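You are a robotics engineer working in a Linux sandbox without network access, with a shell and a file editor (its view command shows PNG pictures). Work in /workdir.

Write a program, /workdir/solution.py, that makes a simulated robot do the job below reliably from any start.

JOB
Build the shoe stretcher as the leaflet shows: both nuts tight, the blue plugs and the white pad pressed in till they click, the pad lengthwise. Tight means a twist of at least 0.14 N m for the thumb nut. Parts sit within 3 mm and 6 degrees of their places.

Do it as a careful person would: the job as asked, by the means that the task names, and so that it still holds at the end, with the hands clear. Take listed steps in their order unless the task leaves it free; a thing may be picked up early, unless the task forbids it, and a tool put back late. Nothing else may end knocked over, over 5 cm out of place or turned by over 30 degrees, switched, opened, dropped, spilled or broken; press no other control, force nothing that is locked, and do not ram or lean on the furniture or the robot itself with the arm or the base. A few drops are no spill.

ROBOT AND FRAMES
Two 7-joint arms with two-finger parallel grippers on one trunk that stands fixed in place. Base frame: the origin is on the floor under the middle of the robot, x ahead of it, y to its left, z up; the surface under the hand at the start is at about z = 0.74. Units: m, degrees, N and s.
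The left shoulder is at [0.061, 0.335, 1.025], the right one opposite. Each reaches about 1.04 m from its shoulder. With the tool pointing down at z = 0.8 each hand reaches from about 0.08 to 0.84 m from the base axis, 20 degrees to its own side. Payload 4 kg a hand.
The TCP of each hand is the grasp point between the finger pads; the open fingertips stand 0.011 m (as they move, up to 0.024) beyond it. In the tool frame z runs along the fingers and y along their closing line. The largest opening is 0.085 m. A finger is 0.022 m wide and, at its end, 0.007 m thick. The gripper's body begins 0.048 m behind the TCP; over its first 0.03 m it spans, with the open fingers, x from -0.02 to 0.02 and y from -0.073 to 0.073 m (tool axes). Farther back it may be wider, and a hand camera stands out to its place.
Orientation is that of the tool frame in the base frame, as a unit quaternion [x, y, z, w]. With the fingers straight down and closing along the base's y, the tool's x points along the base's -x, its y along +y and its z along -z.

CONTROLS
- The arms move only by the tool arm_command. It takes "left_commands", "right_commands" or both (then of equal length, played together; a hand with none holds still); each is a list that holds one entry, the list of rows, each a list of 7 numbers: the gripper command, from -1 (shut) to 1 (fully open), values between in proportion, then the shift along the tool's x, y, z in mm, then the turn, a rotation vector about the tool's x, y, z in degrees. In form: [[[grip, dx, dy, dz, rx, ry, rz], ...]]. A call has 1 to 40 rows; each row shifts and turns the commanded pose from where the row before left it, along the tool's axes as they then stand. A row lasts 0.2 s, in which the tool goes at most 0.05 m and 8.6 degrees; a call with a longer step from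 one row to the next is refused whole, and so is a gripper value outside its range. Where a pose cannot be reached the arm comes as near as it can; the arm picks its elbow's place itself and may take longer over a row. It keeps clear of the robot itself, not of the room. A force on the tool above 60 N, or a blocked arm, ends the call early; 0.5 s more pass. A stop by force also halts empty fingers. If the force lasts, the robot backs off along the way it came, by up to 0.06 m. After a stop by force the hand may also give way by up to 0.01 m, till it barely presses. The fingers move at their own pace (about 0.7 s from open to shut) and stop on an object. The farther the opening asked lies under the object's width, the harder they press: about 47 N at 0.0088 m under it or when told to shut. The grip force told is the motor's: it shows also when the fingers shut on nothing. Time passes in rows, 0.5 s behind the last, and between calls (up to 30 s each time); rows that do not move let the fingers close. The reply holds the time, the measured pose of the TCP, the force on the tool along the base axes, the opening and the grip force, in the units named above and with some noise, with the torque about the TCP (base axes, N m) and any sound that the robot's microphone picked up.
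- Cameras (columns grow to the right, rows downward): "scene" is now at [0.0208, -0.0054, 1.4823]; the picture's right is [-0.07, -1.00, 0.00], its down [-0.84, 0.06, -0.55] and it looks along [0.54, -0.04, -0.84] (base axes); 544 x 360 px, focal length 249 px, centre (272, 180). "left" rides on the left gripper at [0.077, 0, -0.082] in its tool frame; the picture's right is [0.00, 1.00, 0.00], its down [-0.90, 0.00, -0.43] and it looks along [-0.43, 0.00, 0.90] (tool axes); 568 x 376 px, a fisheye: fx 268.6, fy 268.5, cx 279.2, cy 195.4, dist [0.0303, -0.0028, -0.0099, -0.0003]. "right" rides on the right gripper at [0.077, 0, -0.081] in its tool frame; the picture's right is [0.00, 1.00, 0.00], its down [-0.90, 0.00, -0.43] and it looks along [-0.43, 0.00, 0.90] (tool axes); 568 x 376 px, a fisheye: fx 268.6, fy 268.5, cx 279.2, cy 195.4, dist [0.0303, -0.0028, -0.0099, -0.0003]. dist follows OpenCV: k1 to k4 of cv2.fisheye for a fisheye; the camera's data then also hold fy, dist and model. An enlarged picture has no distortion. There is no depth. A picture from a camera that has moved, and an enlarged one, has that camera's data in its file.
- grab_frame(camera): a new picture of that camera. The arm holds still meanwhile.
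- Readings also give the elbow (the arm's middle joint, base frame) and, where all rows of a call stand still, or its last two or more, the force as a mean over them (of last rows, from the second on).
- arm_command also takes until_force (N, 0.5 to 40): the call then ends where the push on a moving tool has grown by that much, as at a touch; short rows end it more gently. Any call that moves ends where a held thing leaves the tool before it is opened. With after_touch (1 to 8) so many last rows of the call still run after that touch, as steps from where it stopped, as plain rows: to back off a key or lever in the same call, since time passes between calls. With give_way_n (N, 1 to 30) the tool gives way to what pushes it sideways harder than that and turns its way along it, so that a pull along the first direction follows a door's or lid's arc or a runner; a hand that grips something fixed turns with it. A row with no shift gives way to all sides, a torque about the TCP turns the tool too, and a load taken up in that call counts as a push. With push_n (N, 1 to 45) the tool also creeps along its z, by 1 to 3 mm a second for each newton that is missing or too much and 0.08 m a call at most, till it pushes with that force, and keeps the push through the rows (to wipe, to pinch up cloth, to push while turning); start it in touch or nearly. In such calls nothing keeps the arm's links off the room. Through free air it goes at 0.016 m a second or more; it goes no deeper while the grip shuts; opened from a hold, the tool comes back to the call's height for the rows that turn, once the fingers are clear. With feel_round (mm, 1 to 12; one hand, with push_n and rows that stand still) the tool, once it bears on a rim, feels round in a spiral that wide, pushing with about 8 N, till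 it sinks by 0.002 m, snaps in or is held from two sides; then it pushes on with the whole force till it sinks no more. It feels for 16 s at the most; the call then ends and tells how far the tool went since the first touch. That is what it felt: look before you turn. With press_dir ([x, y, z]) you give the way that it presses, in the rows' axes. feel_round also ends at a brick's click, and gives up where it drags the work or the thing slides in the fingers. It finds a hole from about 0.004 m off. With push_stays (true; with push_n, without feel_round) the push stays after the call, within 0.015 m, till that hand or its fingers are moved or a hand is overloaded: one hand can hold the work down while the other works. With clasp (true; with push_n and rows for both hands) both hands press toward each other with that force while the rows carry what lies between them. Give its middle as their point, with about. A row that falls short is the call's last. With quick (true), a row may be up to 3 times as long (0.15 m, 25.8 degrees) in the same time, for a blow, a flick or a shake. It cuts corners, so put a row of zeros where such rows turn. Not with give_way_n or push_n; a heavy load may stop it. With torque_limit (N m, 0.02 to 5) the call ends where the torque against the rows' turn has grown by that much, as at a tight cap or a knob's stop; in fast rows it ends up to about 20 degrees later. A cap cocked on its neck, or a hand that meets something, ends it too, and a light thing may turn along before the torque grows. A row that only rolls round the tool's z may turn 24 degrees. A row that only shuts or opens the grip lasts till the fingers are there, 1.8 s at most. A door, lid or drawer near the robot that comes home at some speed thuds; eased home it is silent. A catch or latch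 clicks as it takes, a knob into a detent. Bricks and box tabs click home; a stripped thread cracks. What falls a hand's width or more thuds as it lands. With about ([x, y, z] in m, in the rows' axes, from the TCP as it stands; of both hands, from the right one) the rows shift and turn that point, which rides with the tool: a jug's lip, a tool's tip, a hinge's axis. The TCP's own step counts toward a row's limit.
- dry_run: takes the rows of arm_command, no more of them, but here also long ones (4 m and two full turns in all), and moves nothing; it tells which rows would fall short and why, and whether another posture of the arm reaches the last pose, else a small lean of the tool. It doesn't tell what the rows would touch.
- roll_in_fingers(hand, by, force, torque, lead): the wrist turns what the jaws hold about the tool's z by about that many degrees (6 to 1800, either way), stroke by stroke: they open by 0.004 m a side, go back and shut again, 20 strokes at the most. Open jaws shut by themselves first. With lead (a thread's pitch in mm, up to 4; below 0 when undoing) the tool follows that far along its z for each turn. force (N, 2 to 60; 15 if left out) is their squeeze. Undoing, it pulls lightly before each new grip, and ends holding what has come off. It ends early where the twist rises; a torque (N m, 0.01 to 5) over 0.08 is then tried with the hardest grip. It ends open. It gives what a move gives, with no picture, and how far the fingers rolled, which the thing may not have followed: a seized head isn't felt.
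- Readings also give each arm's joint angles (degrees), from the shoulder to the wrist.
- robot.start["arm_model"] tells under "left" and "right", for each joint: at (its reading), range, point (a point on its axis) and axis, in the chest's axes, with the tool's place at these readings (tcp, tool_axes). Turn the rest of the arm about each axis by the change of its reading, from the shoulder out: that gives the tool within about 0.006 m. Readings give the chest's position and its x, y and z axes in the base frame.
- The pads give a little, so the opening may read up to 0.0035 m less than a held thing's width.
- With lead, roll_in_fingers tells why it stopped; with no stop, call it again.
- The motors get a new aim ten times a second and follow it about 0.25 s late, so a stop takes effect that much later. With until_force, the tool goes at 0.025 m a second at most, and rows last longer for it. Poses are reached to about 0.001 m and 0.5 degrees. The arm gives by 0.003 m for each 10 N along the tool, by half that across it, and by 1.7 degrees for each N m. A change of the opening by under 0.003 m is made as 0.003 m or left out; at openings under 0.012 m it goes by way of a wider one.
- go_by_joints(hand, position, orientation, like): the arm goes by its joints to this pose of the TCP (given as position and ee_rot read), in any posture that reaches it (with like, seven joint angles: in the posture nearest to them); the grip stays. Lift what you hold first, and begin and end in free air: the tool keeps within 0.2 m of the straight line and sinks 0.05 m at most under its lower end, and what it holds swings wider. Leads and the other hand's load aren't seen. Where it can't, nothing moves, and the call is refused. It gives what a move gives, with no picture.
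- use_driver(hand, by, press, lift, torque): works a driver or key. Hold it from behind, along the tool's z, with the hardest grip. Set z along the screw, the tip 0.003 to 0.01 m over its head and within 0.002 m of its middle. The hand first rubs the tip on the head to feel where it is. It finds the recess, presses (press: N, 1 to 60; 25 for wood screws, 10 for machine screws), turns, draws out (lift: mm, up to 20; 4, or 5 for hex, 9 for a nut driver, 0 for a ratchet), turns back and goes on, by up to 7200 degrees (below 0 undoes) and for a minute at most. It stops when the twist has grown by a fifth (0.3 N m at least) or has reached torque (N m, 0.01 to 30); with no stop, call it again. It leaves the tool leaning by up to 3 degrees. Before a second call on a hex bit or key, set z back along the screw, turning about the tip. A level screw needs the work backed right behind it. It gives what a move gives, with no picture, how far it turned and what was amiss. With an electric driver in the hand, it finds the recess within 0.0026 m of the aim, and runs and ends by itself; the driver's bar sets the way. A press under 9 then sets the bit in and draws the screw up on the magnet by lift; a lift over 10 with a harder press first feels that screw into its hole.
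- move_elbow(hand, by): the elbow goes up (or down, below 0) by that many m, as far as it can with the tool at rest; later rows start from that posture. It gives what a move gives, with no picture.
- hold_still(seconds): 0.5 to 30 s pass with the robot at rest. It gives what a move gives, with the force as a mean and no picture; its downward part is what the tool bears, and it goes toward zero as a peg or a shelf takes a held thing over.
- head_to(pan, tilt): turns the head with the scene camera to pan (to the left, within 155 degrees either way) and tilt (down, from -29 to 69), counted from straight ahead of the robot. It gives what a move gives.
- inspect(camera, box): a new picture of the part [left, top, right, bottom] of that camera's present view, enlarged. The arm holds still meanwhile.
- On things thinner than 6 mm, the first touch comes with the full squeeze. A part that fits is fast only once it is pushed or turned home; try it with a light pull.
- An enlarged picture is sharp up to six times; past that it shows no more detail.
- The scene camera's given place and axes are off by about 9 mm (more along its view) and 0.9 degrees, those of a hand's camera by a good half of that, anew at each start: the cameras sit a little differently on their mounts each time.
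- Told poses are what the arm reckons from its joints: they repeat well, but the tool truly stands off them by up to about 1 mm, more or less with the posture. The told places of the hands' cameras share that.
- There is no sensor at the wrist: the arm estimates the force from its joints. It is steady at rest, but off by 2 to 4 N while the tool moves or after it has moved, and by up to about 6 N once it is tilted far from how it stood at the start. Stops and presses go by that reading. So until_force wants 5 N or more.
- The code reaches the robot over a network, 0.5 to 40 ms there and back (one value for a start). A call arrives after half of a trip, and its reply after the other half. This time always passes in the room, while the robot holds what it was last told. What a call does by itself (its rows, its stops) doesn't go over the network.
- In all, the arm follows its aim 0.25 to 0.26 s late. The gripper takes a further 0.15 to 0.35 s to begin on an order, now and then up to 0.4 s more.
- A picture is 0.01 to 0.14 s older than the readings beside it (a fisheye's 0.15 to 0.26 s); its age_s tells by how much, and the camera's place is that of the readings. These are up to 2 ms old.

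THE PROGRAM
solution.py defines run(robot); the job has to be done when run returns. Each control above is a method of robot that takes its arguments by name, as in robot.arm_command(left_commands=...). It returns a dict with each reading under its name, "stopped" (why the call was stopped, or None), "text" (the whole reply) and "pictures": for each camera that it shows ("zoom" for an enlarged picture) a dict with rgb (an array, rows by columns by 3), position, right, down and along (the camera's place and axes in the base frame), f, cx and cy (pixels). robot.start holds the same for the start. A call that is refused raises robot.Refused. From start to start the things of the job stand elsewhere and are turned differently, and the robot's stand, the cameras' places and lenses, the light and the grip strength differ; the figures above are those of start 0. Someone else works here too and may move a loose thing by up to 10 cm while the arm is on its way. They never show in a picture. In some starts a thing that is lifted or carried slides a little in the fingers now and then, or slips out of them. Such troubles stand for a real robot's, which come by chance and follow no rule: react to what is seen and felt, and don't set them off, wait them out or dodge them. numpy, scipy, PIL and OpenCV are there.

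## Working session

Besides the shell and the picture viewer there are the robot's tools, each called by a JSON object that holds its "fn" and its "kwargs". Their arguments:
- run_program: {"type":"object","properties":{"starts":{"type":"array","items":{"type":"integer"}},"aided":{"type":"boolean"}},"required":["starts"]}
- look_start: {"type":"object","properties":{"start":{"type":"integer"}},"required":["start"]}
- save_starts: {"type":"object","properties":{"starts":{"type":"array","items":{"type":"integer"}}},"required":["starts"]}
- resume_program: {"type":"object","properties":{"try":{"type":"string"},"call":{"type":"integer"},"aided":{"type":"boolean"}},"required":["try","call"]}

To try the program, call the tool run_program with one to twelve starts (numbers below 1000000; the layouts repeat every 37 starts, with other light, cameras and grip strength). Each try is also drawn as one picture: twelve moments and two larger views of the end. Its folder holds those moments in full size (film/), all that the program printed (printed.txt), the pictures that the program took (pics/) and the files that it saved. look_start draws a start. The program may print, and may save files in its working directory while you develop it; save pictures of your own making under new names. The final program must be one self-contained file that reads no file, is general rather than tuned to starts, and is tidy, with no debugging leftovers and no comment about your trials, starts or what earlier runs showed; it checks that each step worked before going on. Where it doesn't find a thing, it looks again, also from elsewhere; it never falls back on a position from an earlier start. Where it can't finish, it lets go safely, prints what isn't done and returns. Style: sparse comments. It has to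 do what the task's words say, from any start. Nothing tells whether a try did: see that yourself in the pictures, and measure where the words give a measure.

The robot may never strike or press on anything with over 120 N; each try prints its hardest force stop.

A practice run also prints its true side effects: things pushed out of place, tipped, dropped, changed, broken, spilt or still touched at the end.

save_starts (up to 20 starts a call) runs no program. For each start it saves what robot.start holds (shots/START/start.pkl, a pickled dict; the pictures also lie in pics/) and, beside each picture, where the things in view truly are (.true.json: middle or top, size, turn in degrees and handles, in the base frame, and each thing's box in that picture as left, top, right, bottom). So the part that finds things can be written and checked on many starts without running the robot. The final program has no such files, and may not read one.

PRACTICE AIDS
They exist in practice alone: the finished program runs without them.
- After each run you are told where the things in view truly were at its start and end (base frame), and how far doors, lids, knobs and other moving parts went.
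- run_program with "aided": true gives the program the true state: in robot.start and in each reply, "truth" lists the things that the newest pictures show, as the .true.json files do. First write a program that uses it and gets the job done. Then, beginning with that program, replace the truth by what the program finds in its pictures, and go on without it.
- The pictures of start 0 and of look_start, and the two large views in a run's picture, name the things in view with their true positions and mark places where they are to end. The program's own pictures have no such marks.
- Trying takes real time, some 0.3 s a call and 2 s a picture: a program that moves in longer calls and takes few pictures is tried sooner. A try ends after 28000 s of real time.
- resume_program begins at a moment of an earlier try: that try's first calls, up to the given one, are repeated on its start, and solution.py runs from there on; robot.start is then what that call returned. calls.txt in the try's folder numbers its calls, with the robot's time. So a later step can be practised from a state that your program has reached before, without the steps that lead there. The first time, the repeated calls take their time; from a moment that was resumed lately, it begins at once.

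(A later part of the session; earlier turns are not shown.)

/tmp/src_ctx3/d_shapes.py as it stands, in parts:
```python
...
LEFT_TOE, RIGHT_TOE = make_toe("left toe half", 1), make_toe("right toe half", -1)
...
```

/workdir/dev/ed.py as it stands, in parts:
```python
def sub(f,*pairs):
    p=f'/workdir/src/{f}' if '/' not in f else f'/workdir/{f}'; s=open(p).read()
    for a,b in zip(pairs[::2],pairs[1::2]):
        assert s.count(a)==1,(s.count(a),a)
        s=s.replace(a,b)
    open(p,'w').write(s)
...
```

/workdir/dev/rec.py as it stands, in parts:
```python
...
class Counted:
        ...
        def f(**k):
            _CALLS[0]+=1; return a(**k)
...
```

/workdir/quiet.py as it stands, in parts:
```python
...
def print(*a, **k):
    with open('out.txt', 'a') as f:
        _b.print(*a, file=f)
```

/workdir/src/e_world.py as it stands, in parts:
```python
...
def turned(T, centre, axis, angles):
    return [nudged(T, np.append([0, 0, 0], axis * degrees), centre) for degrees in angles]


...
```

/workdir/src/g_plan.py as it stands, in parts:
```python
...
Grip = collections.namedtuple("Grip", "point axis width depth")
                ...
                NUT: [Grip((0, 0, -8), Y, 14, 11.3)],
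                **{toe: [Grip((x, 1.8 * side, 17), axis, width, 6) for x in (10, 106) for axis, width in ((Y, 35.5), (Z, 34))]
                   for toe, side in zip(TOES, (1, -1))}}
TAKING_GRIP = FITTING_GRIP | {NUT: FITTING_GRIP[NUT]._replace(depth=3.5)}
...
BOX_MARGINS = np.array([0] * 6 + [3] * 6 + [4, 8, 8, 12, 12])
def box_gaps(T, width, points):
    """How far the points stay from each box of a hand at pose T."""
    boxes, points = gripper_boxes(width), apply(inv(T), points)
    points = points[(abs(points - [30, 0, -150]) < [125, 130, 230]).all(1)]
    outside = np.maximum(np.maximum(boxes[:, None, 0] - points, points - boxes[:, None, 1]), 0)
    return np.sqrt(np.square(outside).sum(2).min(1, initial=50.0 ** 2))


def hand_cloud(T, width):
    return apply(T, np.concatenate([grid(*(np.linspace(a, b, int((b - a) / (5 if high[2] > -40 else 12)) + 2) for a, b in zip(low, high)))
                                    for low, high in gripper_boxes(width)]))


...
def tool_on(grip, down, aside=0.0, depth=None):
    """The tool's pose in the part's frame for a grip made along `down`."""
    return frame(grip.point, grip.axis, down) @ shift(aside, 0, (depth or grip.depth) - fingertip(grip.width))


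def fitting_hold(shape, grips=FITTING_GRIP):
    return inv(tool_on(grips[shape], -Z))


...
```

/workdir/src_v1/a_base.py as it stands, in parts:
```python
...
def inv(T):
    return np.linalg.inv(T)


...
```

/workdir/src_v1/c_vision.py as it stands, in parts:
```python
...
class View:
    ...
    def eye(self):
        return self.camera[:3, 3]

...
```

```bash
cd /workdir && sed -n 1,300p src/h_job.py
```

```text
# ---------------------------------------------------------------- the job

SNUG, TIGHT = 0.07, 0.35
TRIES = 12

# Shifts of the aim, in the tool's frame, with which a part is offered to its pins.
OFFERS = ((0, 0), (1.3, 0), (-1.3, 0), (2.6, 0), (-2.6, 0), (0.7, 1.3), (-0.7, -1.3), (-0.7, 1.3), (0.7, -1.3))

# Where the fingertips push a part home, and their opening.
PRESSING = {SPINDLE: ((-25, 0, 4), 0), HEEL: ((2, 0, 46), 0), LEFT_TOE: ((24, 0, 34), 0), RIGHT_TOE: ((24, 0, 34), 0),
            SPACER: ((0, 0, 8), 11), PLATE: ((0, 0, 4.8), 0), PLUG: ((0, 0, 13), 0), PAD: ((0, 0, 14.5), 0)}


def camera_over(hand, target, distance, yaw, slant=0.0):
    """The tool pose that puts the camera this far from target, looking down or slanted outward."""
    return pointing_down(target, yaw) @ turn(Y, 25.5 + slant) @ CAMERA_AXES @ shift(0, 0, -distance) @ inv(hand.mount)


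def look_ahead(hand, shape, pose):
    """A picture, in the tool's frame, of a part between or before the fingers."""
    centre = apply(pose, shape.centre)
    return hand.shoot_ahead(centre, shape.radius + 10) if shape.radius < 50 else hand.shoot_ahead([25, 0, centre[2]], 70)


class Builder:
    def __init__(self, robot):
        self.robot, self.world = robot, World()
        self.hands = [Hand(robot, name) for name in HANDS]
        self.searches, self.attempt = 0, 1
        self.offers, self.chance = itertools.cycle(OFFERS), np.random.default_rng(0)

    @property
    def bar(self):
        return self.world.all(BAR)[0]

    def other(self, hand):
        return self.hands[hand is self.hands[0]]

    # ---- moving

    def go(self, hand, goal):
        other = self.other(hand)
        if hand.follow(route(hand, goal, Obstacles(self.world, [hand.load], [hand_cloud(other.pose, other.width)])), 3):
            raise Trouble(f"the {hand.name} arm was stopped on its way")
        dbg('   travel',hand.name,delta(goal,hand.pose),hand.reading('joint angles').round(),best_posture(hand.name,goal).round())
        return np.less(gap(hand.pose, goal), (2.5, 1.2)).all()

    def travel(self, hand, goal, alone=True):
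        if alone:
            self.park(self.other(hand))
        if not (self.go(hand, goal) or self.go(hand, goal)) or hand.reading("joint angles")[1] < 0:
            self.go(hand, hand.home)
            hand.repose(hand.home)
            if not self.go(hand, goal):
                raise Trouble(f"the {hand.name} arm fell short")

    def park(self, hand):
        if gap(hand.pose, hand.home)[0] > 40:
            self.travel(hand, hand.home, alone=False)

    def withdraw(self):
        """Get both hands clear of whatever they touch, keeping their loads."""
        for hand in sorted(self.hands, key=lambda hand: bool(hand.load)):
            if gap(hand.pose, hand.home)[0] > 40 and hand.level < TABLE + 200:
                if hand.load:
                    hand.rise(np.clip(TABLE + 110 - hand.level, 0, 70), 5, 1)
                else:
                    hand.release(5)
                    hand.move(hand.pose @ shift(0, 0, -55), 10, 1)

    # ---- looking

    def survey(self, aside=0 * X):
        """Wide pictures of the whole table."""
        views = []
        for hand in self.hands:
            home = shift(0, 0, 130) @ hand.home
            raised = shift(0, 0, max(home[2, 3] - hand.level, 0)) @ hand.pose
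            hand.opening = OPEN
            hand.follow(between(hand.pose, raised, 40, 8) + hand.arc(raised, home))
        for hand in self.hands:
            for x, y, slant in ((730, 440, 0), (730, 150, 0), (450, 150, -15), (450, 440, -15)):
                target = aside + [x, y * SIDE[hand.name], TABLE]
                hand.follow(hand.arc(hand.pose, camera_over(hand, target, 450, 0, slant), 45), 3)
                if hand.mount is hand.told_mount:
                    hand.find_mount()
                views.append(hand.shoot(target, 292))
            for view in views[-4:]:
                view.camera = view.tool @ hand.mount
        return views

    def look_around(self, target, aside):
        """A wide picture of a place."""
        obstacles = Obstacles(self.world)
        options = [(strain(hand.name, T) + abs(slant) / 5 + gap(hand.pose, T)[0] / 100, hand, T)
                   for hand, yaw, slant in itertools.product(self.hands, (0, 30, -30), (-30, -15, 0, 15, 30, 45))
                   for T in [camera_over(hand, target + aside, 380, yaw, slant)]]
        best = cheapest(options, lambda option: 0 if obstacles.clearance(*option[1:], OPEN) > 20 else np.inf)
        if not best:
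            raise Trouble("no hand can look there")
        _, hand, T = best
        hand.opening = OPEN
        self.travel(hand, T)
        return hand.shoot(target, 220)

    def search(self):
        """Look where things were last seen, each time from elsewhere, and all over the table if a part is still missing."""
        self.searches += 1
        aside = apply(turn(Z, 70 * self.searches), X)
        places, self.world.last_seen = self.world.last_seen, []
        for k, place in enumerate(places):
            if all(np.linalg.norm(place - other) > 80 for other in places[:k]):
                self.world.update([self.look_around(place, aside * far) for far in (70, -70)])
        if set(self.world.missing()) - set(FIXTURES):
            for hand in self.hands:
                self.park(hand)
            self.world.update(self.survey(aside * [25, 60, 0]))
        self.world.last_seen = []
        dbg('searched; missing',[s.name for s in self.world.missing()])

    def look_at(self, hand, thing):
        """Measure a lying thing from close by."""
        view = hand.shoot(thing.centre if thing.shape.radius < 100 else apply(hand.pose, [30, 0, 70]), min(thing.shape.radius + 16, 130))
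        if not self.world.confirm(thing, [view], close=True):
            raise Trouble(f"the {thing.shape.name} is not where it was")

    def measure_hold(self, hand):
        """Measure how the load sits in the fingers; returns by how much it has tilted."""
        shape, before = hand.load.shape, hand.hold
        view = look_ahead(hand, shape, before)
        if shape.small and in_sight(shape, before, view) < 0.3:
            return 0.0
        outline, pivot = outline_of(shape, plain=shape.small), np.array([0, 0, fingertip(hand.width) - 5])
        kept = refine(outline, [view], before, (1.5, 0.5, 0.5 if shape.small else 0.03, 0.1, 0.1, 3), (4, 2, 1, 0.7, 0.5), pivot)
        slid = best_fit(outline, [view], turned(before, pivot, Y, range(-24, 25, 4)), grid(range(-9, 10), [0], range(0, 10)),
                        0.7, (3, 0.5, 0.3, 0.3, 6, 2), pivot=pivot)
        dbg('hold',shape.name,view.n,'kept',delta(hand.hold,kept[0],pivot),round(kept[1],2),'slid',delta(hand.hold,slid[0],pivot),round(slid[1],2))
        hold, share = slid if slid[1] > kept[1] + 0.18 else kept
        if share > 0.4:
            hand.hold = hold
            hand.load.pose = hand.pose @ hold
        return angle(before[:3, 2], hand.hold[:3, 2])

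    def measure_work(self, hand, step):
        """Measure the stretcher around a seat. The toe halves have play, so for a socket only its own half counts."""
        target = apply(self.bar.pose, step.seat[:3, 3] * [1, 0.3, 1] + step.entry * Z / 2)
        view = hand.shoot(target, 130 if step.shape is SPINDLE else 60)
        parts = [part for part in self.world.work if (part.seat is not step.seat or part.fast)
                 and (step.shape not in PUSH_FITS or part.seat[1, 3] * step.seat[1, 3] > 0)]
        T, share = best_fit(outline_of_work(parts, self.world.others(*parts)), [view], turned(self.bar.pose, target, Z, (-3, -1.5, 0, 1.5, 3)),
                            grid(range(-7, 8), range(-7, 8), [0]), 1, (3, 3, 0.1, 0.02, 0.02, 2), 2, target)
        dbg('work',view.n,delta(self.bar.pose,T,target),round(share,2))
        if share < 0.75:
            if not self.world.find_work([hand.shoot(target, 400)]):
                raise Trouble("the bar is not where it was", self.bar)
            if share < 0.4 or gap(T @ step.seat, self.bar.pose @ step.seat)[0] > 5:
                return view
        self.world.put_work(T)
        return view

    def measure_height(self, hand, step):
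        """How far above its seat the part of this step sits."""
        thing = self.world.on_seat(step.seat)
        view = self.measure_work(hand, step)
        outline = outline_of(step.shape, self.world.others(thing), step.shape.small or step.shape is SPINDLE)
        low, high = (best_fit(outline, [view], [shift(0, 0, z) @ thing.pose for z in heights], np.zeros((1, 3)), 1, (0.3, 0.3, 0.5, 0.3, 0.3, 1.5))
                     for heights in ([0], np.arange(4, step.entry + 2, 2)))
        dbg('height',view.n,delta(thing.pose,low[0]),round(low[1],2),delta(thing.pose,high[0])[2],round(high[1],2))
        T, share = high if high[1] > low[1] + (0.15 if thing.fast else 0.05) else low
        if share > 0.5:
            return (T - thing.pose)[2, 3]
        if thing.fast:
            return 0.0
        thing.seat = None
        raise Trouble(f"the {step.shape.name} is not in its place", thing)

    # ---- taking and putting down

    def pick(self, grasp):
        hand, thing = grasp.hand, grasp.thing
        hand.opening = min(grasp.width + 30, OPEN)
        self.travel(hand, grasp.pose @ shift(0, 0, -65 if thing.shape is BAR else -50))
        before = thing.pose
        self.look_at(hand, thing)
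        if gap(before, thing.pose)[1] > 30 or angle(before[2, :3], thing.pose[2, :3]) > 12:
            raise Trouble(f"the {thing.shape.name} lies otherwise than thought")
        grasp = grasp._replace(pose=thing.pose @ inv(before) @ grasp.pose)
        room, tightness = approach_room(Obstacles(self.world, [thing]), grasp)
        if tightness == np.inf:
            raise Trouble(f"the {thing.shape.name} is hemmed in", thing)
        hand.opening = min(grasp.width + room, OPEN)
        hand.move(grasp.pose @ shift(0, 0, -48), settle=2)
        hand.move(grasp.pose, 5, 2, until_force=9)
        dbg('pick',hand.name,thing.shape.name,thing.centre,'lean',angle(grasp.pose[:3,2],-Z).round(),grasp.use,room,delta(grasp.pose,hand.pose),hand.reply['stopped'])
        if gap(hand.pose, grasp.pose)[0] > 2.5:
            raise Trouble(f"the fingers met something over the {thing.shape.name}", thing)
        hand.grasp(thing, grasp.pose, grasp.hold, grasp.width)
        hand.rise(60 if self.world.work and np.linalg.norm((thing.centre - self.bar.centre)[:2]) < 140 else 25, 10)

    def put_down(self, hand, places):
        thing, obstacles = hand.load, Obstacles(self.world, [hand.load])
        place = first_place(hand, hand.hold, hand.width, places, obstacles)
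        if place is None:
            raise Trouble(f"there is no place for the {thing.shape.name}")
        self.travel(hand, shift(0, 0, 20) @ place @ inv(hand.hold))
        self.measure_hold(hand)
        hand.move(shift(0, 0, -0.5) @ place @ inv(hand.hold), 3, 1, until_force=9)
        hand.release(14)
        hand.move(hand.pose @ shift(0, 0, -55), 20)

    def put_aside(self, hand, takers):
        shape = hand.load.shape
        rank, spin = next_rest(shape, hand.hold)
        rest = shape.lying_on(hand.hold[2, :3]) if rank is None else shape.rests[rank] @ turn(Z, spin)
        self.put_down(hand, resting_places(self.world, hand.load, takers, rest))

    def plan_grasp(self, things, fitters, places):
        """The best grasp of one of these things that gets it to a fitter, or else to a better place or way of lying."""
        shape, obstacles = things[0].shape, {thing: Obstacles(self.world, [thing]) for thing in things}
        options = []
        for grasp in (grasp for thing in things for grasp in grasps(self.hands, thing)):
            cost = grasp.cost + self.chance.uniform(0, 3 * max(self.attempt - 2, 0))
            if grasp.use == "pass" and shape not in PUSH_FITS:
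                options.append(grasp._replace(cost=cost + 20))
            elif grasp.use != "carry" and (grasp.hand if grasp.use == "fit" else self.other(grasp.hand)) in fitters:
                options.append(grasp._replace(cost=cost))
            else:
                options.append(grasp._replace(cost=cost + 12, use="carry"))

        @functools.cache
        def places_for(thing, rank, spin):
            return [] if rank is None else places(thing, shape.rests[rank] @ turn(Z, spin))

        def extra_cost(grasp):
            cost = approach_room(obstacles[grasp.thing], grasp)[1]
            if cost < np.inf and grasp.use == "carry":
                rank, spin = next_rest(shape, grasp.hold)
                place = first_place(grasp.hand, grasp.hold, grasp.width, places_for(grasp.thing, rank, spin), obstacles[grasp.thing])
                return np.inf if place is None else cost + 15 * rank
            return cost

        grasp = cheapest(options, extra_cost)
        if not grasp:
            raise Trouble(f"no grasp reaches the {shape.name}", things[0])
        return grasp

    def seat_poses(self, hand, step, hold):
        """The ways a hand can bring a part so held onto its seat, as (cost, seat)."""
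        for spin in step.shape.spins:
            seat = step.seat @ turn(Z, spin)
            T = self.bar.pose @ seat @ inv(hold)
            cost = max(strain(hand.name, T), strain(hand.name, shift(0, 0, step.entry + 35) @ T))
            if cost < np.inf:
                yield cost + 2 * (T[:3, 0] @ self.bar.pose[:3, 0]), seat

    def fetch(self, step):
        """Get a part for this step into a hand that can fit it."""
        shape = step.shape
        fitters = [hand for hand in self.hands if any(self.seat_poses(hand, step, fitting_hold(shape)))]
        takers = [self.other(hand) for hand in fitters] if shape in PUSH_FITS else fitters
        if not self.world.loose(shape):
            raise Trouble(f"the {shape.name} was not found")
        for _ in range(5):
            grasp = self.plan_grasp(self.world.loose(shape), fitters, lambda thing, rest: resting_places(self.world, thing, takers, rest))
            self.pick(grasp)
            hand = self.pass_over(grasp.hand) if grasp.use == "pass" else grasp.hand
            if grasp.use == "fit" or (grasp.use == "pass" and shape in PUSH_FITS):
                return hand
            self.put_aside(hand, takers)
        raise Trouble(f"the {shape.name} cannot be taken the right way")

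    def pass_over(self, giver):
        taker, thing, shape = self.other(giver), giver.load, giver.load.shape
        width, hold = TAKING_GRIP[shape].width, fitting_hold(shape, TAKING_GRIP)
        T, _, spin = meeting(self.world, giver, taker)
        self.travel(giver, T)
        self.measure_hold(giver)
        thing.pose = thing.pose @ turn(Z, spin)
        taker.opening = width + 30
        self.travel(taker, thing.pose @ inv(hold) @ shift(0, 0, -70), alone=False)
        taker.move(thing.pose @ inv(hold) @ shift(0, 0, -22 if shape.small else -35), 15, 3)
        expected = inv(taker.pose) @ thing.pose
        fingers = Shape("fingers", None, [block(*box.T) for box in gripper_boxes(giver.width)[:6]])
        outline = outline_of(shape, [Thing(fingers, inv(taker.pose) @ giver.pose)], shape.small)
        poses = turned(expected, expected[:3, 3], Z, [0] if shape.spins is ROUND else range(-12, 13, 3))
        seen, share = best_fit(outline, [look_ahead(taker, shape, expected)], poses, grid(range(-7, 8), range(-7, 8), [0]), 0.7,
                               (0.7, 0.7, 0.7, 0.3, 0.3, 0.3 if shape.spins is ROUND else 3))
        dbg('pass',_N[0],delta(expected,seen),round(share,2),T[:3,2].round(1),taker.pose[:3,2].round(1))
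        if share < 0.45:
            raise Trouble(f"the {shape.name} has turned in the fingers")
        goal = taker.pose @ seen @ inv(hold)
        taker.opening = width + 12
        taker.move(goal @ shift(0, 0, (inv(goal) @ taker.pose)[2, 3]), settle=1)
        taker.move(goal, 4, 2, until_force=9)
        if gap(taker.pose, goal)[0] > 3:
            raise Trouble(f"the fingers met something before the {shape.name}")
        taker.grasp(thing, goal, hold, width)
        dbg('both',taker.width,giver.width,taker.reading('force'),delta(goal,taker.pose))
        giver.release(16)
        giver.move(giver.pose @ shift(0, 0, -70), 15)
```

```bash
cd /workdir && sed -n 301,562p src/h_job.py; cat dev/rec.py build.sh resume.sh log.sh dev/sum.sh dev/from.py dev/ed.py
```

```text
        return taker

    def place_bar(self):
        if not self.world.all(BAR):
            raise Trouble("the bar was not found")
        bar = self.bar
        sites = building_sites(self.world, bar)
        if not sites:
            raise Trouble("there is no room to build")
        dbg('site',sites[0][:2,3],heading(sites[0][:3,0]))
        if gap(sites[0], bar.pose) > (0.1, 0.1):
            grasp = self.plan_grasp([bar], [], lambda *_: sites)
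            self.pick(grasp)
            self.put_down(grasp.hand, sites)
            grasp.hand.set_opening(OPEN, 3)
            self.look_at(grasp.hand, bar)
        bar.seat = np.eye(4)

    # ---- fitting

    def hover(self, hands, step, hold, height, back=0):
        """Bring the best placed of these hands over a seat; returns it and the seat, turned as suits that hand."""
        options = [(cost + gap(hand.pose, self.bar.pose @ seat)[0] / 50, hand, seat)
                   for hand in hands for cost, seat in self.seat_poses(hand, step, hold)]
        if not options:
            raise Trouble(f"the place for the {step.shape.name} is out of reach")
        _, hand, seat = min(options, key=lambda option: option[0])
        self.travel(hand, shift(0, 0, height) @ self.bar.pose @ seat @ inv(hold) @ shift(-back))
        return hand, seat

    def aim(self, hand, step):
        """Bring the load over its pins and measure both; returns the tool's pose for the seated part."""
        for _ in range(3):
            if angle(hand.hold[:3, 2], -Z) > 20:
                raise Trouble(f"the {step.shape.name} has tilted in the fingers")
            _, seat = self.hover([hand], step, hand.hold, step.entry + 28, 4 if step.shape.small else 22)
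            expected = self.bar.pose @ seat
            self.measure_hold(hand)
            self.measure_work(hand, step)
            if np.less(gap(expected, self.bar.pose @ seat), (10, 6)).all():
                break
        return self.bar.pose @ seat @ inv(hand.hold)

    def sinks_to(self, hand, level, slack):
        """Lower the load gently; tells whether it went along. A toe half that catches tilts in the fingers unfelt."""
        hand.rise(level - hand.level, 1.5, 1, until_force=7)
        dbg('  sinks',round(hand.level-level,1),hand.reading('force'))
        return hand.level < level + slack and (hand.load.shape not in TOES or self.measure_hold(hand) < 4.5)

    def offer(self, hand, step, seated):
        """Try the load on its pins or in its socket; tells whether it went on."""
        hand.close_in(shift(0, 0, step.entry + 2) @ seated)
        hand.snapped = False
        hand.spiral(1.4, 3, 4.5)
        level = hand.level
        if step.shape in PUSH_FITS:
            return hand.press(16) or hand.level < level - 1
        return self.sinks_to(hand, seated[2, 3] + step.entry - 8, 5.3)

    def enter(self, hand, step):
        """Offer the load with one aim after another till it goes on; returns the tool's pose for the seated part."""
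        for count in range(len(OFFERS)):
            if count % 3 == 0 or step.shape in TOES:
                seated = self.aim(hand, step)
            offset = next(self.offers)
            T = seated @ shift(*hand.bias + offset)
            dbg('aimed',offset,hand.bias)
            if self.offer(hand, step, T):
                hand.bias, self.offers = np.clip(hand.bias + np.divide(offset, 2), -1.3, 1.3), itertools.cycle(OFFERS)
                return T
            hand.rise(T[2, 3] + step.entry + 10 - hand.level, 5, 1)
        raise Trouble(f"the {step.shape.name} does not go on")

    def slide_down(self, hand, step, seated):
        top = seated[2, 3] + step.entry
        if step.shape not in (SPINDLE, HEEL):
            # The studs have a shoulder below their thread, which only a well centred part passes.
            hand.spiral(2.2, 3, hand.level - top + THREAD - 1.5)
            hand.spiral(1, 3, hand.level - top + THREAD + 2)
        if step.shape in TOES:
            down = self.sinks_to(hand, top - THREAD - 8, 4) and hand.lower(seated[2, 3] + 8)
        else:
            down = hand.lower(seated[2, 3])
        state(self,hand,seated,'seated')
        if not down and hand.level > seated[2, 3] + (12 if step.shape in TOES else 3.5):
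            raise Trouble(f"the {step.shape.name} sticks on its pins")
        hand.release(5)

    def run_down(self, hand, nut):
        """Turn the nut between the fingers till it is snug."""
        low = (self.bar.pose @ nut.seat @ inv(fitting_hold(NUT)))[:3, 3] + 3 * Z
        for by in (540, 1000, 1000, 1000, 1000):
            stopped = hand.roll(by, SNUG)
            dbg('roll',round(hand.level-low[2]+3,1),stopped,sounds(hand)[:2])
            if stopped:
                nut.fast = "twist" in stopped
                break
            hand.move(pointing_down(low, heading(hand.pose[:3, 0])), 3, 1, until_force=9)

    def tighten(self, hand, step):
        """Tighten a snug nut while the other hand keeps the stretcher from turning."""
        hold = fitting_hold(NUT)
        helpers = [self.other(turner) for turner in (hand, self.other(hand)) if any(self.seat_poses(turner, step, hold))]
        helper = steadying_pose(self.world, helpers, step.seat)[0]
        if helper is hand:
            hand = self.visit([self.other(helper)], step)
            self.measure_work(hand, step)
        _, T, helper.opening = steadying_pose(self.world, [helper], step.seat)
        self.travel(helper, shift(0, 0, 45) @ T, alone=False)
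        before = self.bar.pose
        self.measure_work(hand, step)
        if gap(before @ step.seat, self.bar.pose @ step.seat)[0] > 5:
            raise Trouble("the bar is not where it was", self.bar)
        helper.move(T, 5, 1, until_force=8)
        state(self,helper,T,'steady')
        if gap(helper.pose, T)[0] > 8:
            raise Trouble("the fingers did not get astride the stretcher", self.bar)
        self.reach(hand, step, 1)
        for _ in range(5):
            stopped = hand.roll(240, TIGHT) or ""
            dbg('tight',stopped,sounds(hand)[:2])
            if "twist" in stopped and abs(hand.reply["fingers rolled"]) < 20:
                break
        else:
            raise Trouble("the thumb nut does not get tight", self.bar)
        hand.rise(50)
        helper.rise(45)

    def visit(self, hands, step):
        for hand in hands:
            hand.opening = FITTING_GRIP[step.shape].width + 9
        return self.hover(hands, step, fitting_hold(step.shape), 50)[0]

    def reach(self, hand, step, height):
        """Come down on a fitted part, to this height above where it is gripped."""
        T = pointing_down((self.bar.pose @ step.seat @ inv(fitting_hold(step.shape)))[:3, 3] + height * Z, heading(hand.pose[:3, 0]))
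        hand.move(shift(0, 0, 20) @ T, 15, 1)
        hand.move(T, 4, 1, until_force=9)

    def mount(self, step):
        hand = self.fetch(step)
        thing = hand.load
        seated = self.enter(hand, step)
        if step.shape in PUSH_FITS:
            hand.press(23, 30, 38, 45)
            hand.release(5)
            thing.fast = hand.snapped
        elif step.shape is not NUT:
            self.slide_down(hand, step, seated)
        hand.load, thing.seat = None, step.seat
        self.world.put_work(self.bar.pose)
        if step.shape is NUT:
            self.run_down(hand, thing)
        hand.rise(50, settle=2)
        return hand

    def press_home(self, hand, thing, height):
        """Push a part down with the fingertips and feel whether it is home."""
        point, opening = PRESSING[thing.shape]
        T = pointing_down(apply(thing.pose, point) + fingertip(opening) * Z, heading(hand.pose[:3, 0]))
        hand.snapped = False
        hand.set_opening(opening, 2)
        hand.move(shift(0, 0, hand.level - T[2, 3]) @ T)
        hand.move(shift(0, 0, height - 1) @ T, 4, 1, until_force=9)
        thing.fast = hand.press(*((20, 32, 45) if thing.shape in PUSH_FITS else (12, 16)))
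        height = hand.level - T[2, 3]
        dbg('pressed',thing.shape.name,round(height,1),thing.fast)
        hand.rise(50)
        if abs(height) > 2.8 and not thing.fast:
            thing.pose, thing.seat = shift(0, 0, max(height, 0)) @ thing.pose, None
            raise Trouble(f"the {thing.shape.name} does not go home", thing if height < 0 else None)

    def screw_home(self, hand, step, height):
        """Make sure that a nut is snug on the plate; take it off again if it does not get there."""
        nut = self.world.on_seat(step.seat)
        if height > 3 or not nut.fast:
            self.reach(hand, step, height + 1)
            self.run_down(hand, nut)
            hand.rise(50, settle=2)
            height = self.measure_height(hand, step)
        if height > 3 or not nut.fast:
            self.reach(hand, step, height)
            nut.fast = False
            if any(hand.roll(-1080, TIGHT) for _ in range(3)) and hand.width < FITTING_GRIP[NUT].width + 2:
                nut.seat = None
                hand.grasp(nut, hand.pose, fitting_hold(NUT), FITTING_GRIP[NUT].width)
            raise Trouble("the thumb nut does not run down")

    def fit(self, step):
        hand = self.visit(self.hands, step) if self.world.on_seat(step.seat) else self.mount(step)
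        thing, height = self.world.on_seat(step.seat), self.measure_height(hand, step)
        if step.shape is NUT:
            self.screw_home(hand, step, height)
            self.tighten(hand, step)
        elif not thing.fast and (height > 2 or step.shape in TOES + PUSH_FITS):
            self.press_home(hand, thing, height)

    # ---- the whole

    def insist(self, action, *arguments):
        """Do a step; after trouble, empty the hands, look again and try anew."""
        for attempt in range(1, TRIES + 1):
            try:
                self.attempt = attempt
                if attempt > 1:
                    self.empty_hands()
                    self.search()
                return action(*arguments)
            except (Trouble, self.robot.Refused) as trouble:
                dbg('!! TROUBLE',attempt,trouble,_CALLS[0])
                checkpoint(self,f't{_CALLS[0]}')
                if getattr(trouble, "lost", None):
                    self.world.forget(trouble.lost)
                if attempt == TRIES:
                    raise

    def empty_hands(self):
        self.withdraw()
        for hand in self.hands:
            if hand.load:
                self.put_aside(hand, self.hands)

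    def find_parts(self):
        if not self.world.table:
            views = self.survey()
            self.world.find_table(views)
            self.world.find_leaflet(views)
            for tumbled in (False, True):
                self.world.discover(views, tumbled)
            dbg('survey; missing',[s.name for s in self.world.missing()],[h.mount is h.told_mount for h in self.hands])
            self.search()

    def stand_clear(self):
        for _ in range(3):
            with contextlib.suppress(Trouble, self.robot.Refused):
                self.empty_hands()
                for hand in self.hands:
                    self.park(hand)
                return
        for hand in self.hands:
            if hand.load:
                with contextlib.suppress(Trouble, self.robot.Refused):
                    hand.rise(TABLE - hand.level, 5, until_force=8)
                    hand.release(14)
                    hand.rise(100)


def run(robot):
    builder = Builder(Counted(robot))
    done = 0
    try:
        builder.insist(builder.find_parts)
        checkpoint(builder,'survey')
        builder.insist(builder.place_bar)
        for step in STEPS:
            checkpoint(builder,done)
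            builder.insist(builder.fit, step)
            done += 1
        print("The shoe stretcher is built.")
    except (Trouble, robot.Refused) as trouble:
        print(f"Gave up: {trouble}. Not fitted: {', '.join(step.shape.name for step in STEPS[done:])}.")
    builder.stand_clear()

import pickle as _pk, builtins as _b
np.set_printoptions(precision=2, suppress=True, linewidth=200)
def dbg(*a):
    with open('out.txt', 'a') as f:
        _b.print(*a, file=f)
_N = [0]
_shoot = Hand.shoot
def _rec_shoot(self, target, radius):
    v = _shoot(self, target, radius)
    _N[0] += 1; v.n = _N[0]
    with open('views.pkl', 'ab') as f:
        _pk.dump(dict(n=v.n, hand=self.name, f=v.f, cx=v.centre[0] + .5, cy=v.centre[1] + .5, camera=v.camera, tool=v.tool, width=v.width, target=np.array(target), radius=radius, mount=self.mount, q=self.reading('joint angles')), f)
    return v
Hand.shoot = _rec_shoot
def delta(A,B,p=None):
    p=A[:3,3] if p is None else p
    D=B@inv(A); return np.concatenate([apply(D,p)-p,rotvec(D)]).round(1).tolist()
def sounds(h):
    return [l for l in h.reply['text'].split('\n') if not l.startswith(('left_','right_','chest','head','clock','left joints','right joints','stopped in'))]
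import time as _time
_T0=_time.time(); _CALLS=[0]
class Counted:
    def __init__(s,r): s.r=r
    def __getattr__(s,n):
        a=getattr(s.r,n)
        if n in ('start','Refused'): return a
        def f(**k):
            _CALLS[0]+=1; return a(**k)
        return f
SHAPES={s.name:s for s in (*KIT,*FIXTURES)}
def checkpoint(b,tag):
    th=b.world.things
    st=dict(calls=_CALLS[0],things=[(t.shape.name,t.pose,t.seat) for t in th],fast=[t.fast for t in th],poses=[(h.pose,h.width,h.reading('joint angles')) for h in b.hands],table=b.world.table.points[b.world.table.vertices],
            hands=[dict(opening=h.opening,hold=h.hold,mount=h.mount,told_mount=h.told_mount,lens=h.lens,load=th.index(h.load) if h.load else None) for h in b.hands])
    _pk.dump(st,open(f'ck_{tag}.pkl','wb')); str(tag)[0]=='t' or dbg('== checkpoint',tag,'call',_CALLS[0],f'{_time.time()-_T0:.0f}s')
def restore(robot,blob):
    import base64
    st=_pk.loads(base64.b64decode(blob)); _CALLS[0]=st['calls']
    init=Hand.__init__
    def lite(h,robot,name): h.robot,h.name,h.reply,h.home=robot,name,robot.start,pointing_down([520, 440 * SIDE[name], TABLE + 210], 0)
    Hand.__init__=lite; b=Builder(robot); Hand.__init__=init
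    for n,p,s in st['things']:
        t=Thing(SHAPES[n],p); t.seat=s if s is None else next((q.seat for q in STEPS if np.allclose(q.seat,s)),s); b.world.things.append(t)
    for t,f in zip(b.world.things,st.get('fast',[])): t.fast=f
    b.world.table=ConvexHull(st['table'])
    for h,d in zip(b.hands,st['hands']):
        h.__dict__.update(d); h.load=None if d['load'] is None else b.world.things[d['load']]
    return b
def side_view(b,L,p,yaws):
    ob=Obstacles(b.world,[],[hand_cloud(b.other(L).pose,60)])
    opts=[(strain(L.name,T)+abs(s-65)/6+d/200,T) for y in yaws for s in (45,55,65,72) for d in (220,280,340) for T in [camera_over(L,p,d,y,s)]]
    best=cheapest(opts,lambda o:0 if ob.clearance(o[1],OPEN)>20 else np.inf)
    if best:
        try: b.travel(L,best[1],alone=False); return True
        except Trouble as e: dbg(e)
def state(b,hand,T,*a):
    B=b.bar.pose[:3,:3]
    dbg(*a,(B.T@(hand.pose-T)[:3,3]).round(1),(B.T@rotvec(hand.pose@inv(T))).round(1),(B.T@hand.reading('force')).round(1),'STOP' if hand.reply['stopped'] else '')
def heard(h,control):
    if h.reply['stopped'] and not any(k in h.reply['stopped'] for k in ('touch','twist','asked')): dbg('   >> STOP',h.name,_CALLS[0],h.reply['stopped'])
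    for s in sounds(h):
        if 'heard' in s or 'left the' in s or 'leant' in s: dbg('   >>',h.name,control,s,h.pose[:3,3].round(),h.reply.get('clock'))
Hand.snapped=False; Hand.bias=np.zeros(2)
#!/bin/bash
# build.sh [dev files...]  -> solution.py
cd /workdir; cat src/*.py "$@" > solution.py; python3 -m py_compile solution.py && wc -l solution.py
python3 dev/lint.py
#!/bin/bash
# resume.sh RUNDIR TAG body.py : body defines run(robot) and may use restore(Counted(robot),BLOB)
cd /workdir; echo "BLOB='$(base64 -w0 $1/ck_$2.pkl)'" > /tmp/blob.py; ./build.sh dev/rec.py /tmp/blob.py $3; grep "checkpoint $2 " $1/out.txt
#!/bin/bash
# log.sh RUNDIR [grep pattern] : compact out.txt
grep -E "${2:-.}" $1/out.txt | sed -E 's/-0\.0([],])/0\1/g; s/\.0([],])/\1/g; s/, / /g; s/stretcher //; s/ +/ /g' | cut -c1-${W:-170}
#!/bin/bash
for d in "$@"; do echo "-- $d"; W=120 /workdir/log.sh $d 'TROUBLE|^pick|survey; |>> .*(STOP|thud|leant)' | sed -E 's/\[[^]]*\] (lean|None)/\1/g; s/pick //; s/ None//; s/^(l|r)(eft|ight)/\1/; s/ lean 0.0//; s/ 14$//; s/ half| block| ring|pressure |instep |thumb |link |TROUBLE |the //g' | head -${N:-60} | tr '\n' ';' | cut -c1-${C:-1500}; echo; done
def run(robot):
    b=restore(Counted(robot),BLOB)
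    if not b.world.work: b.insist(b.place_bar)
    for k in range(len(b.world.work)-1,globals().get('UPTO',13)):
        checkpoint(b,k); b.insist(b.fit,STEPS[k])
    b.stand_clear()
def sub(f,*pairs):
    p=f'/workdir/src/{f}' if '/' not in f else f'/workdir/{f}'; s=open(p).read()
    for a,b in zip(pairs[::2],pairs[1::2]):
        assert s.count(a)==1,(s.count(a),a)
        s=s.replace(a,b)
    open(p,'w').write(s)
def span(f,a,b,new):
    p=f'/workdir/src/{f}' if '/' not in f else f'/workdir/{f}'; s=open(p).read(); assert s.count(a)==1,(s.count(a),a)
    i=s.index(a); j=s.index(b,i+len(a)) if b else len(s)
    open(p,'w').write(s[:i]+new+s[j:])
```

```bash
cd /workdir && cat > /tmp/t.py <<'E'
import sys; sys.path.insert(0,'/workdir')
exec(''.join(open(f'/workdir/src/{f}').read() for f in sorted(__import__('os').listdir('/workdir/src')) if f.endswith('.py')))
np.set_printoptions(precision=1,suppress=True,linewidth=200)
for x in (2,4,6,10,106,110,114):
  for axis,w in ((Y,35.5),(Z,34)):
    out=[]
    for pitch in (-8,-4,0,4,8):
        g=Grip((x,1.8,17),axis,w,6)
        down = Z if axis is Y else Y
        tool=tool_on(g,down)
        tool=turned(tool,np.array(g.point),tool[:3,1],[pitch])[0]
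        across=inv(tool)@inv(fitting_hold(LEFT_TOE,TAKING_GRIP))
        gaps=box_gaps(across,39+12,hand_cloud(np.eye(4),w))-BOX_MARGINS
        out.append((round(gaps[2:].min(),1),round(gaps[:2].min(),1)))
    print(x,axis,out)
E
python3 /tmp/t.py | sed 's/np.float64//g'
```

```text
2 [0. 1. 0.] [((38.0), (33.1)), ((38.0), (33.6)), ((38.0), (34.0)), ((37.7), (33.6)), ((37.4), (33.3))]
2 [0. 0. 1.] [((20.4), (34.0)), ((16.7), (31.2)), ((13.0), (28.5)), ((8.9), (25.8)), ((4.7), (23.3))]
4 [0. 1. 0.] [((36.6), (31.1)), ((36.5), (31.6)), ((36.1), (32.0)), ((35.7), (31.6)), ((35.5), (31.3))]
4 [0. 0. 1.] [((18.4), (32.0)), ((14.7), (29.2)), ((11.0), (26.5)), ((6.9), (23.9)), ((2.7), (21.3))]
6 [0. 1. 0.] [((34.7), (29.1)), ((34.5), (29.6)), ((34.1), (30.0)), ((33.8), (29.6)), ((33.5), (29.3))]
6 [0. 0. 1.] [((16.4), (30.1)), ((12.7), (27.3)), ((9.0), (24.6)), ((4.9), (21.9)), ((0.7), (19.3))]
10 [0. 1. 0.] [((30.8), (25.1)), ((30.6), (25.6)), ((30.2), (26.0)), ((29.8), (25.6)), ((29.6), (25.3))]
10 [0. 0. 1.] [((12.4), (26.2)), ((8.7), (23.4)), ((5.0), (20.7)), ((1.0), (18.0)), ((-3.0), (15.4))]
106 [0. 1. 0.] [((29.6), (25.3)), ((29.8), (25.6)), ((30.2), (26.0)), ((30.6), (25.6)), ((30.8), (25.1))]
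106 [0. 0. 1.] [((-3.0), (15.4)), ((1.0), (18.0)), ((5.0), (20.7)), ((8.7), (23.4)), ((12.4), (26.2))]
110 [0. 1. 0.] [((33.5), (29.3)), ((33.8), (29.6)), ((34.1), (30.0)), ((34.5), (29.6)), ((34.7), (29.1))]
110 [0. 0. 1.] [((0.7), (19.3)), ((4.9), (21.9)), ((9.0), (24.6)), ((12.7), (27.3)), ((16.4), (30.1))]
114 [0. 1. 0.] [((37.4), (33.3)), ((37.7), (33.6)), ((38.0), (34.0)), ((38.0), (33.6)), ((38.0), (33.1))]
114 [0. 0. 1.] [((4.7), (23.3)), ((8.9), (25.8)), ((13.0), (28.5)), ((16.7), (31.2)), ((20.4), (34.0))]
```

```bash
cd /workdir && python3 - <<'E'
import sys; sys.path.insert(0,'dev')
from ed import *
sub('g_plan.py','for x in (10, 106) for axis, width in ((Y, 35.5), (Z, 34))','for x in (4, 111) for axis, width in ((Y, 34.5), (Z, 34))')
E
./build.sh dev/rec.py
```

```text
1903 solution.py
```

{"fn": "run_program", "kwargs": {"starts": [1,2,7,13]}}

```text
start 1: the program ran to its end; ended at 1362 s after 454 calls; force stops 0; side effects: none; picture: runs/035_start1/film.png
truly, at the start (base frame, m): stretcher bar middle [0.455, -0.162, 0.771], turned 78.0 degrees; stretcher spindle middle [0.666, 0.15, 0.76], turned -90.0 degrees; left toe half middle [0.697, -0.171, 0.757], turned -83.0 degrees; right toe half middle [0.597, -0.192, 0.757], turned -95.0 degrees; heel block middle [0.763, 0.142, 0.763], turned -1.0 degrees; link plate middle [0.79, 0.328, 0.742], turned 4.0 degrees; spacer ring middle [0.502, 0.269, 0.744], turned -92.0 degrees; spacer ring middle [0.636, 0.587, 0.744], turned 27.0 degrees; thumb nut middle [0.464, 0.45, 0.746], turned 155.0 degrees; thumb nut middle [0.711, 0.251, 0.746], turned -159.0 degrees; pressure plug middle [0.568, -0.023, 0.748], turned -135.0 degrees; pressure plug middle [0.89, -0.306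, 0.748], turned -43.0 degrees; pressure plug middle [0.818, -0.31, 0.748], turned 57.0 degrees; instep pad middle [0.774, -0.167, 0.752], turned -53.0 degrees
truly, at the end (base frame, m): stretcher bar middle [0.437, -0.077, 0.771], turned 84.0 degrees; stretcher spindle middle [0.436, -0.092, 0.755], turned 84.0 degrees; left toe half middle [0.424, 0.057, 0.761], turned 84.0 degrees; right toe half middle [0.479, 0.05, 0.761], turned 84.0 degrees; heel block middle [0.43, -0.155, 0.767], turned 86.0 degrees; link plate middle [0.444, -0.012, 0.788], turned -96.0 degrees; spacer ring middle [0.42, -0.01, 0.782], turned -28.0 degrees; spacer ring middle [0.468, -0.015, 0.782], turned 30.0 degrees; thumb nut middle [0.468, -0.015, 0.797], turned 156.0 degrees; thumb nut middle [0.42, -0.01, 0.797], turned -135.0 degrees; pressure plug middle [0.421, 0.057, 0.78], turned -77.0 degrees; pressure plug middle [0.477, 0.093, 0.78], turned -137.0 degrees; pressure plug middle [0.433, 0.094, 0.78], turned -133.0 degrees; instep pad middle [0.478, 0.048, 0.781], turned 84.0 degrees
The shoe stretcher is built.

start 2: the program ran to its end; ended at 1595 s after 586 calls; force stops 0; side effects: none; picture: runs/035_start2/film.png
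truly, at the start (base frame, m): stretcher bar middle [0.46, 0.119, 0.771], turned -39.0 degrees; stretcher spindle middle [0.666, 0.05, 0.76], turned -90.0 degrees; left toe half middle [0.796, -0.205, 0.757], turned -94.0 degrees; right toe half middle [0.653, -0.268, 0.757], turned -90.0 degrees; heel block middle [0.827, 0.31, 0.763], turned -41.0 degrees; link plate middle [0.648, 0.287, 0.742], turned -25.0 degrees; spacer ring middle [0.724, 0.119, 0.744], turned 170.0 degrees; spacer ring middle [0.519, 0.374, 0.744], turned 177.0 degrees; thumb nut middle [0.722, 0.075, 0.746], turned -50.0 degrees; thumb nut middle [0.819, 0.211, 0.746], turned -39.0 degrees; pressure plug middle [0.59, -0.519, 0.748], turned 123.0 degrees; pressure plug middle [0.378, -0.189, 0.748], turned 102.0 degrees; pressure plug middle [0.42, -0.332, 0.748], turned 86.0 degrees; instep pad middle [0.574, -0.287, 0.752], turned -140.0 degrees
truly, at the end (base frame, m): stretcher bar middle [0.464, 0.134, 0.771], turned -93.0 degrees; stretcher spindle middle [0.465, 0.149, 0.755], turned -93.0 degrees; left toe half middle [0.485, 0.001, 0.761], turned -92.0 degrees; right toe half middle [0.43, 0.004, 0.761], turned -91.0 degrees; heel block middle [0.468, 0.212, 0.767], turned -93.0 degrees; link plate middle [0.46, 0.069, 0.788], turned 86.0 degrees; spacer ring middle [0.436, 0.07, 0.782], turned -149.0 degrees; spacer ring middle [0.484, 0.067, 0.782], turned 66.0 degrees; thumb nut middle [0.484, 0.067, 0.797], turned 156.0 degrees; thumb nut middle [0.436, 0.07, 0.797], turned -174.0 degrees; pressure plug middle [0.487, 0.001, 0.78], turned 98.0 degrees; pressure plug middle [0.477, -0.037, 0.784], turned 101.0 degrees; pressure plug middle [0.436, -0.038, 0.78], turned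 101.0 degrees; instep pad middle [0.431, 0.006, 0.781], turned 88.0 degrees
The shoe stretcher is built.

start 7: the program ran to its end; ended at 389 s after 140 calls; force stops 0; side effects: none; picture: runs/035_start7/film.png
truly, at the start (base frame, m): stretcher bar middle [0.454, 0.02, 0.771], turned 124.0 degrees; stretcher spindle middle [0.616, 0.0, 0.76], turned -90.0 degrees; left toe half middle [0.729, -0.331, 0.757], turned -72.0 degrees; right toe half middle [0.611, -0.296, 0.757], turned -98.0 degrees; heel block middle [0.524, 0.275, 0.763], turned -11.0 degrees; link plate middle [0.773, 0.237, 0.742], turned -21.0 degrees; spacer ring middle [0.851, 0.256, 0.744], turned 57.0 degrees; spacer ring middle [0.773, 0.34, 0.744], turned 102.0 degrees; thumb nut middle [0.654, 0.438, 0.746], turned -31.0 degrees; thumb nut middle [0.687, 0.007, 0.746], turned 33.0 degrees; pressure plug middle [0.459, -0.333, 0.748], turned -166.0 degrees; pressure plug middle [0.398, -0.277, 0.748], turned -59.0 degrees; pressure plug middle [0.432, -0.504, 0.748], turned -111.0 degrees; instep pad middle [0.719, -0.107, 0.752], turned -166.0 degrees
truly, at the end (base frame, m): stretcher bar middle [0.404, 0.005, 0.771], turned 90.0 degrees; stretcher spindle middle [0.404, -0.008, 0.755], turned 90.0 degrees; left toe half middle [0.643, -0.283, 0.76], turned -91.0 degrees; right toe half middle [0.6, -0.295, 0.757], turned -94.0 degrees; heel block middle [0.403, -0.074, 0.767], turned 90.0 degrees; link plate middle [0.773, 0.237, 0.742], turned -21.0 degrees; spacer ring middle [0.851, 0.256, 0.744], turned 57.0 degrees; thumb nut middle [0.654, 0.438, 0.746], turned -31.0 degrees; thumb nut middle [0.687, 0.007, 0.746], turned 33.0 degrees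; pressure plug middle [0.459, -0.333, 0.748], turned -166.0 degrees; pressure plug middle [0.398, -0.277, 0.748], turned -59.0 degrees; pressure plug middle [0.432, -0.504, 0.748], turned -111.0 degrees; instep pad middle [0.719, -0.107, 0.752], turned -166.0 degrees
Gave up: no grasp reaches the left toe half. Not fitted: left toe half, right toe half, spacer ring, spacer ring, link plate, thumb nut, thumb nut, pressure plug, pressure plug, pressure plug, instep pad.

start 13: the program ran to its end; ended at 1636 s after 553 calls; force stops 0; side effects: none; picture: runs/035_start13/film.png
truly, at the start (base frame, m): stretcher bar middle [0.516, 0.035, 0.771], turned 88.0 degrees; stretcher spindle middle [0.616, 0.151, 0.76], turned -90.0 degrees; left toe half middle [0.659, -0.178, 0.757], turned -102.0 degrees; right toe half middle [0.527, -0.209, 0.757], turned -126.0 degrees; heel block middle [0.813, 0.324, 0.763], turned -65.0 degrees; link plate middle [0.627, 0.444, 0.742], turned 28.0 degrees; spacer ring middle [0.748, 0.326, 0.744], turned -150.0 degrees; spacer ring middle [0.657, 0.652, 0.744], turned 169.0 degrees; thumb nut middle [0.707, 0.17, 0.746], turned -104.0 degrees; thumb nut middle [0.348, 0.217, 0.746], turned 43.0 degrees; pressure plug middle [0.733, -0.283, 0.748], turned 28.0 degrees; pressure plug middle [0.308, -0.051, 0.748], turned -100.0 degrees; pressure plug middle [0.534, -0.378, 0.748], turned -167.0 degrees; instep pad middle [0.791, -0.243, 0.752], turned -145.0 degrees; leaflet middle [0.88, 0.02, 0.873], turned -100.0 degrees
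truly, at the end (base frame, m): stretcher bar middle [0.397, -0.018, 0.771], turned 62.0 degrees; stretcher spindle middle [0.39, -0.031, 0.755], turned 62.0 degrees; left toe half middle [0.432, 0.111, 0.761], turned 64.0 degrees; right toe half middle [0.481, 0.086, 0.761], turned 64.0 degrees; heel block middle [0.361, -0.087, 0.767], turned 63.0 degrees; link plate middle [0.427, 0.039, 0.788], turned 62.0 degrees; spacer ring middle [0.449, 0.028, 0.782], turned 132.0 degrees; spacer ring middle [0.406, 0.05, 0.782], turned 40.0 degrees; thumb nut middle [0.448, 0.028, 0.797], turned -121.0 degrees; thumb nut middle [0.406, 0.051, 0.797], turned 7.0 degrees; pressure plug middle [0.454, 0.142, 0.78], turned -107.0 degrees; pressure plug middle [0.494, 0.126, 0.78], turned -50.0 degrees; pressure plug middle [0.43, 0.112, 0.78], turned -136.0 degrees; instep pad middle [0.547, 0.291, 0.752], turned 19.0 degrees
Gave up: the right arm was stopped on its way. Not fitted: instep pad.
```

```bash
cd /workdir; C=2500 dev/sum.sh runs/035_start{1,2,7,13}
```

```text
-- runs/035_start1
survey; missing [] [False False];l bar carry;l spindle fit;l heel lean 10.0 carry;l heel fit;r left toe fit;r right toe fit;l spacer fit;l spacer fit;l plate lean 10.0 carry;l plate fit;l nut fit;l nut fit;l plug pass;r plug lean 15.0 pass;r plug lean 40.0 carry;r plug pass;r pad lean 10.0 carry;r pad pass;

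-- runs/035_start2
survey; missing [] [False False];r bar carry;l spindle fit;l heel lean 20.0 carry;l heel fit;r left toe lean 11.0 carry;r left toe fit;r right toe fit;!! 1 right toe sticks on its pins 158;l right toe fit;!! 2 right toe sticks on its pins 207;l right toe fit;!! 3 right toe sticks on its pins 233;r right toe fit;l spacer fit;l spacer fit; >> STOP left 299 stopped in row 14 (left hand): held thing left tool; commanded pose is now measured on;!! 1 spacer slipped out of fingers 299;l spacer fit;l plate fit;l nut lean 10.0 carry;l nut fit;l nut lean 20.0 carry;l nut fit;r plug pass;l plug pass;r plug pass;r pad pass;

-- runs/035_start7
survey; missing [] [False False];l bar carry;l spindle fit;l heel fit;r left toe fit; >> STOP right 91 stopped in row 8 (right hand): held thing left tool; commanded pose is now measured on;!! 1 left toe slipped out of fingers 91;!! 2 no grasp reaches left toe 97;!! 3 no grasp reaches left toe 101;!! 4 no grasp reaches left toe 105;!! 5 no grasp reaches left toe 109;!! 6 no grasp reaches left toe 113;!! 7 no grasp reaches left toe 117;!! 8 no grasp reaches left toe 121;!! 9 left toe lies otherwise than thought 127;!! 10 no grasp reaches left toe 129;!! 11 no grasp reaches left toe 135;!! 12 no grasp reaches left toe 139;

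-- runs/035_start13
survey; missing [] [False False];l bar carry;l spindle fit;l heel lean 20.0 carry;l heel fit;r left toe fit; >> STOP right 101 stopped in row 4 (right hand): held thing left tool; commanded pose is now measured o;!! 1 left toe slipped out of fingers 101;r left toe fit;r right toe fit;l spacer fit;!! 1 fingers missed spacer 173;l spacer fit;l spacer fit;l plate fit;r nut fit; >> STOP right 320 grip shut on nothing; >> STOP right 321 grip shut on nothing; >> STOP right 322 jaws are shut and hold nothing; >> STOP right 323 jaws are shut and hold nothing;!! 1 nut does not get tight 323;l nut fit; >> STOP left 351 stopped in row 5 (left hand): held thing left tool; commanded pose is now measured one;!! 1 nut slipped out of fingers 351;l nut fit;r plug pass;r plug pass;l plug lean 5.0 pass 9;r pad lean 10.0 carry; >> STOP right 499 stopped in row 8 (right hand): arm wased (upper arm on something outside); commanded po; >> right arm_command right upper arm leant on something up to 39 N [ 577. -314. 892.] 1539.2;!! 1 right arm was stopped on its way 499; >> STOP right 504 stopped in row 5 (right hand): arm wased (upper arm on something outside); commanded po; >> right arm_command right upper arm leant on something up to 23 N [ 570. -338. 927.] 1547.2;!! 2 right arm was stopped on its way 504; >> right arm_command right upper arm leant on something up to 12 N [ 570. -338. 927.] 1548.5; >> right arm_command right upper arm leant on something up to 22 N [ 570. -340. 982.] 1550.4;r pad pass; >> STOP right 524 stopped in row 34 (right hand): arm wased (upper arm on something outside); commanded p; >> right arm_command right upper arm leant on something up to 50 N [ 528. -280. 935.] 1595.9;!! 3 right arm was stopped on its way 524; >> right arm_command right upper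 arm leant on something up to 24 N [ 527. -280. 935.] 1597.2; >> right arm_command right upper arm leant on something up to 30 N [ 533. -291. 989.] 1599.1; >> STOP right 528 stopped in row 6 (right hand): arm wased (upper arm on something outside); commanded po; >> right arm_command right upper arm leant on something up to 64 N [ 527. -328. 968.] 1602.5;!! 4 right arm was stopped on its way 528; >> STOP right 530 stopped in row 3 (right hand): arm wased (upper arm on something outside); commanded po; >> right arm_command right upper arm leant on something up to 22 N [ 526. -342. 965.] 1604.7;!! 5 right arm was stopped on its way 530; >> left arm_command right upper arm leant on something up to 13 N [499. 284. 8
```

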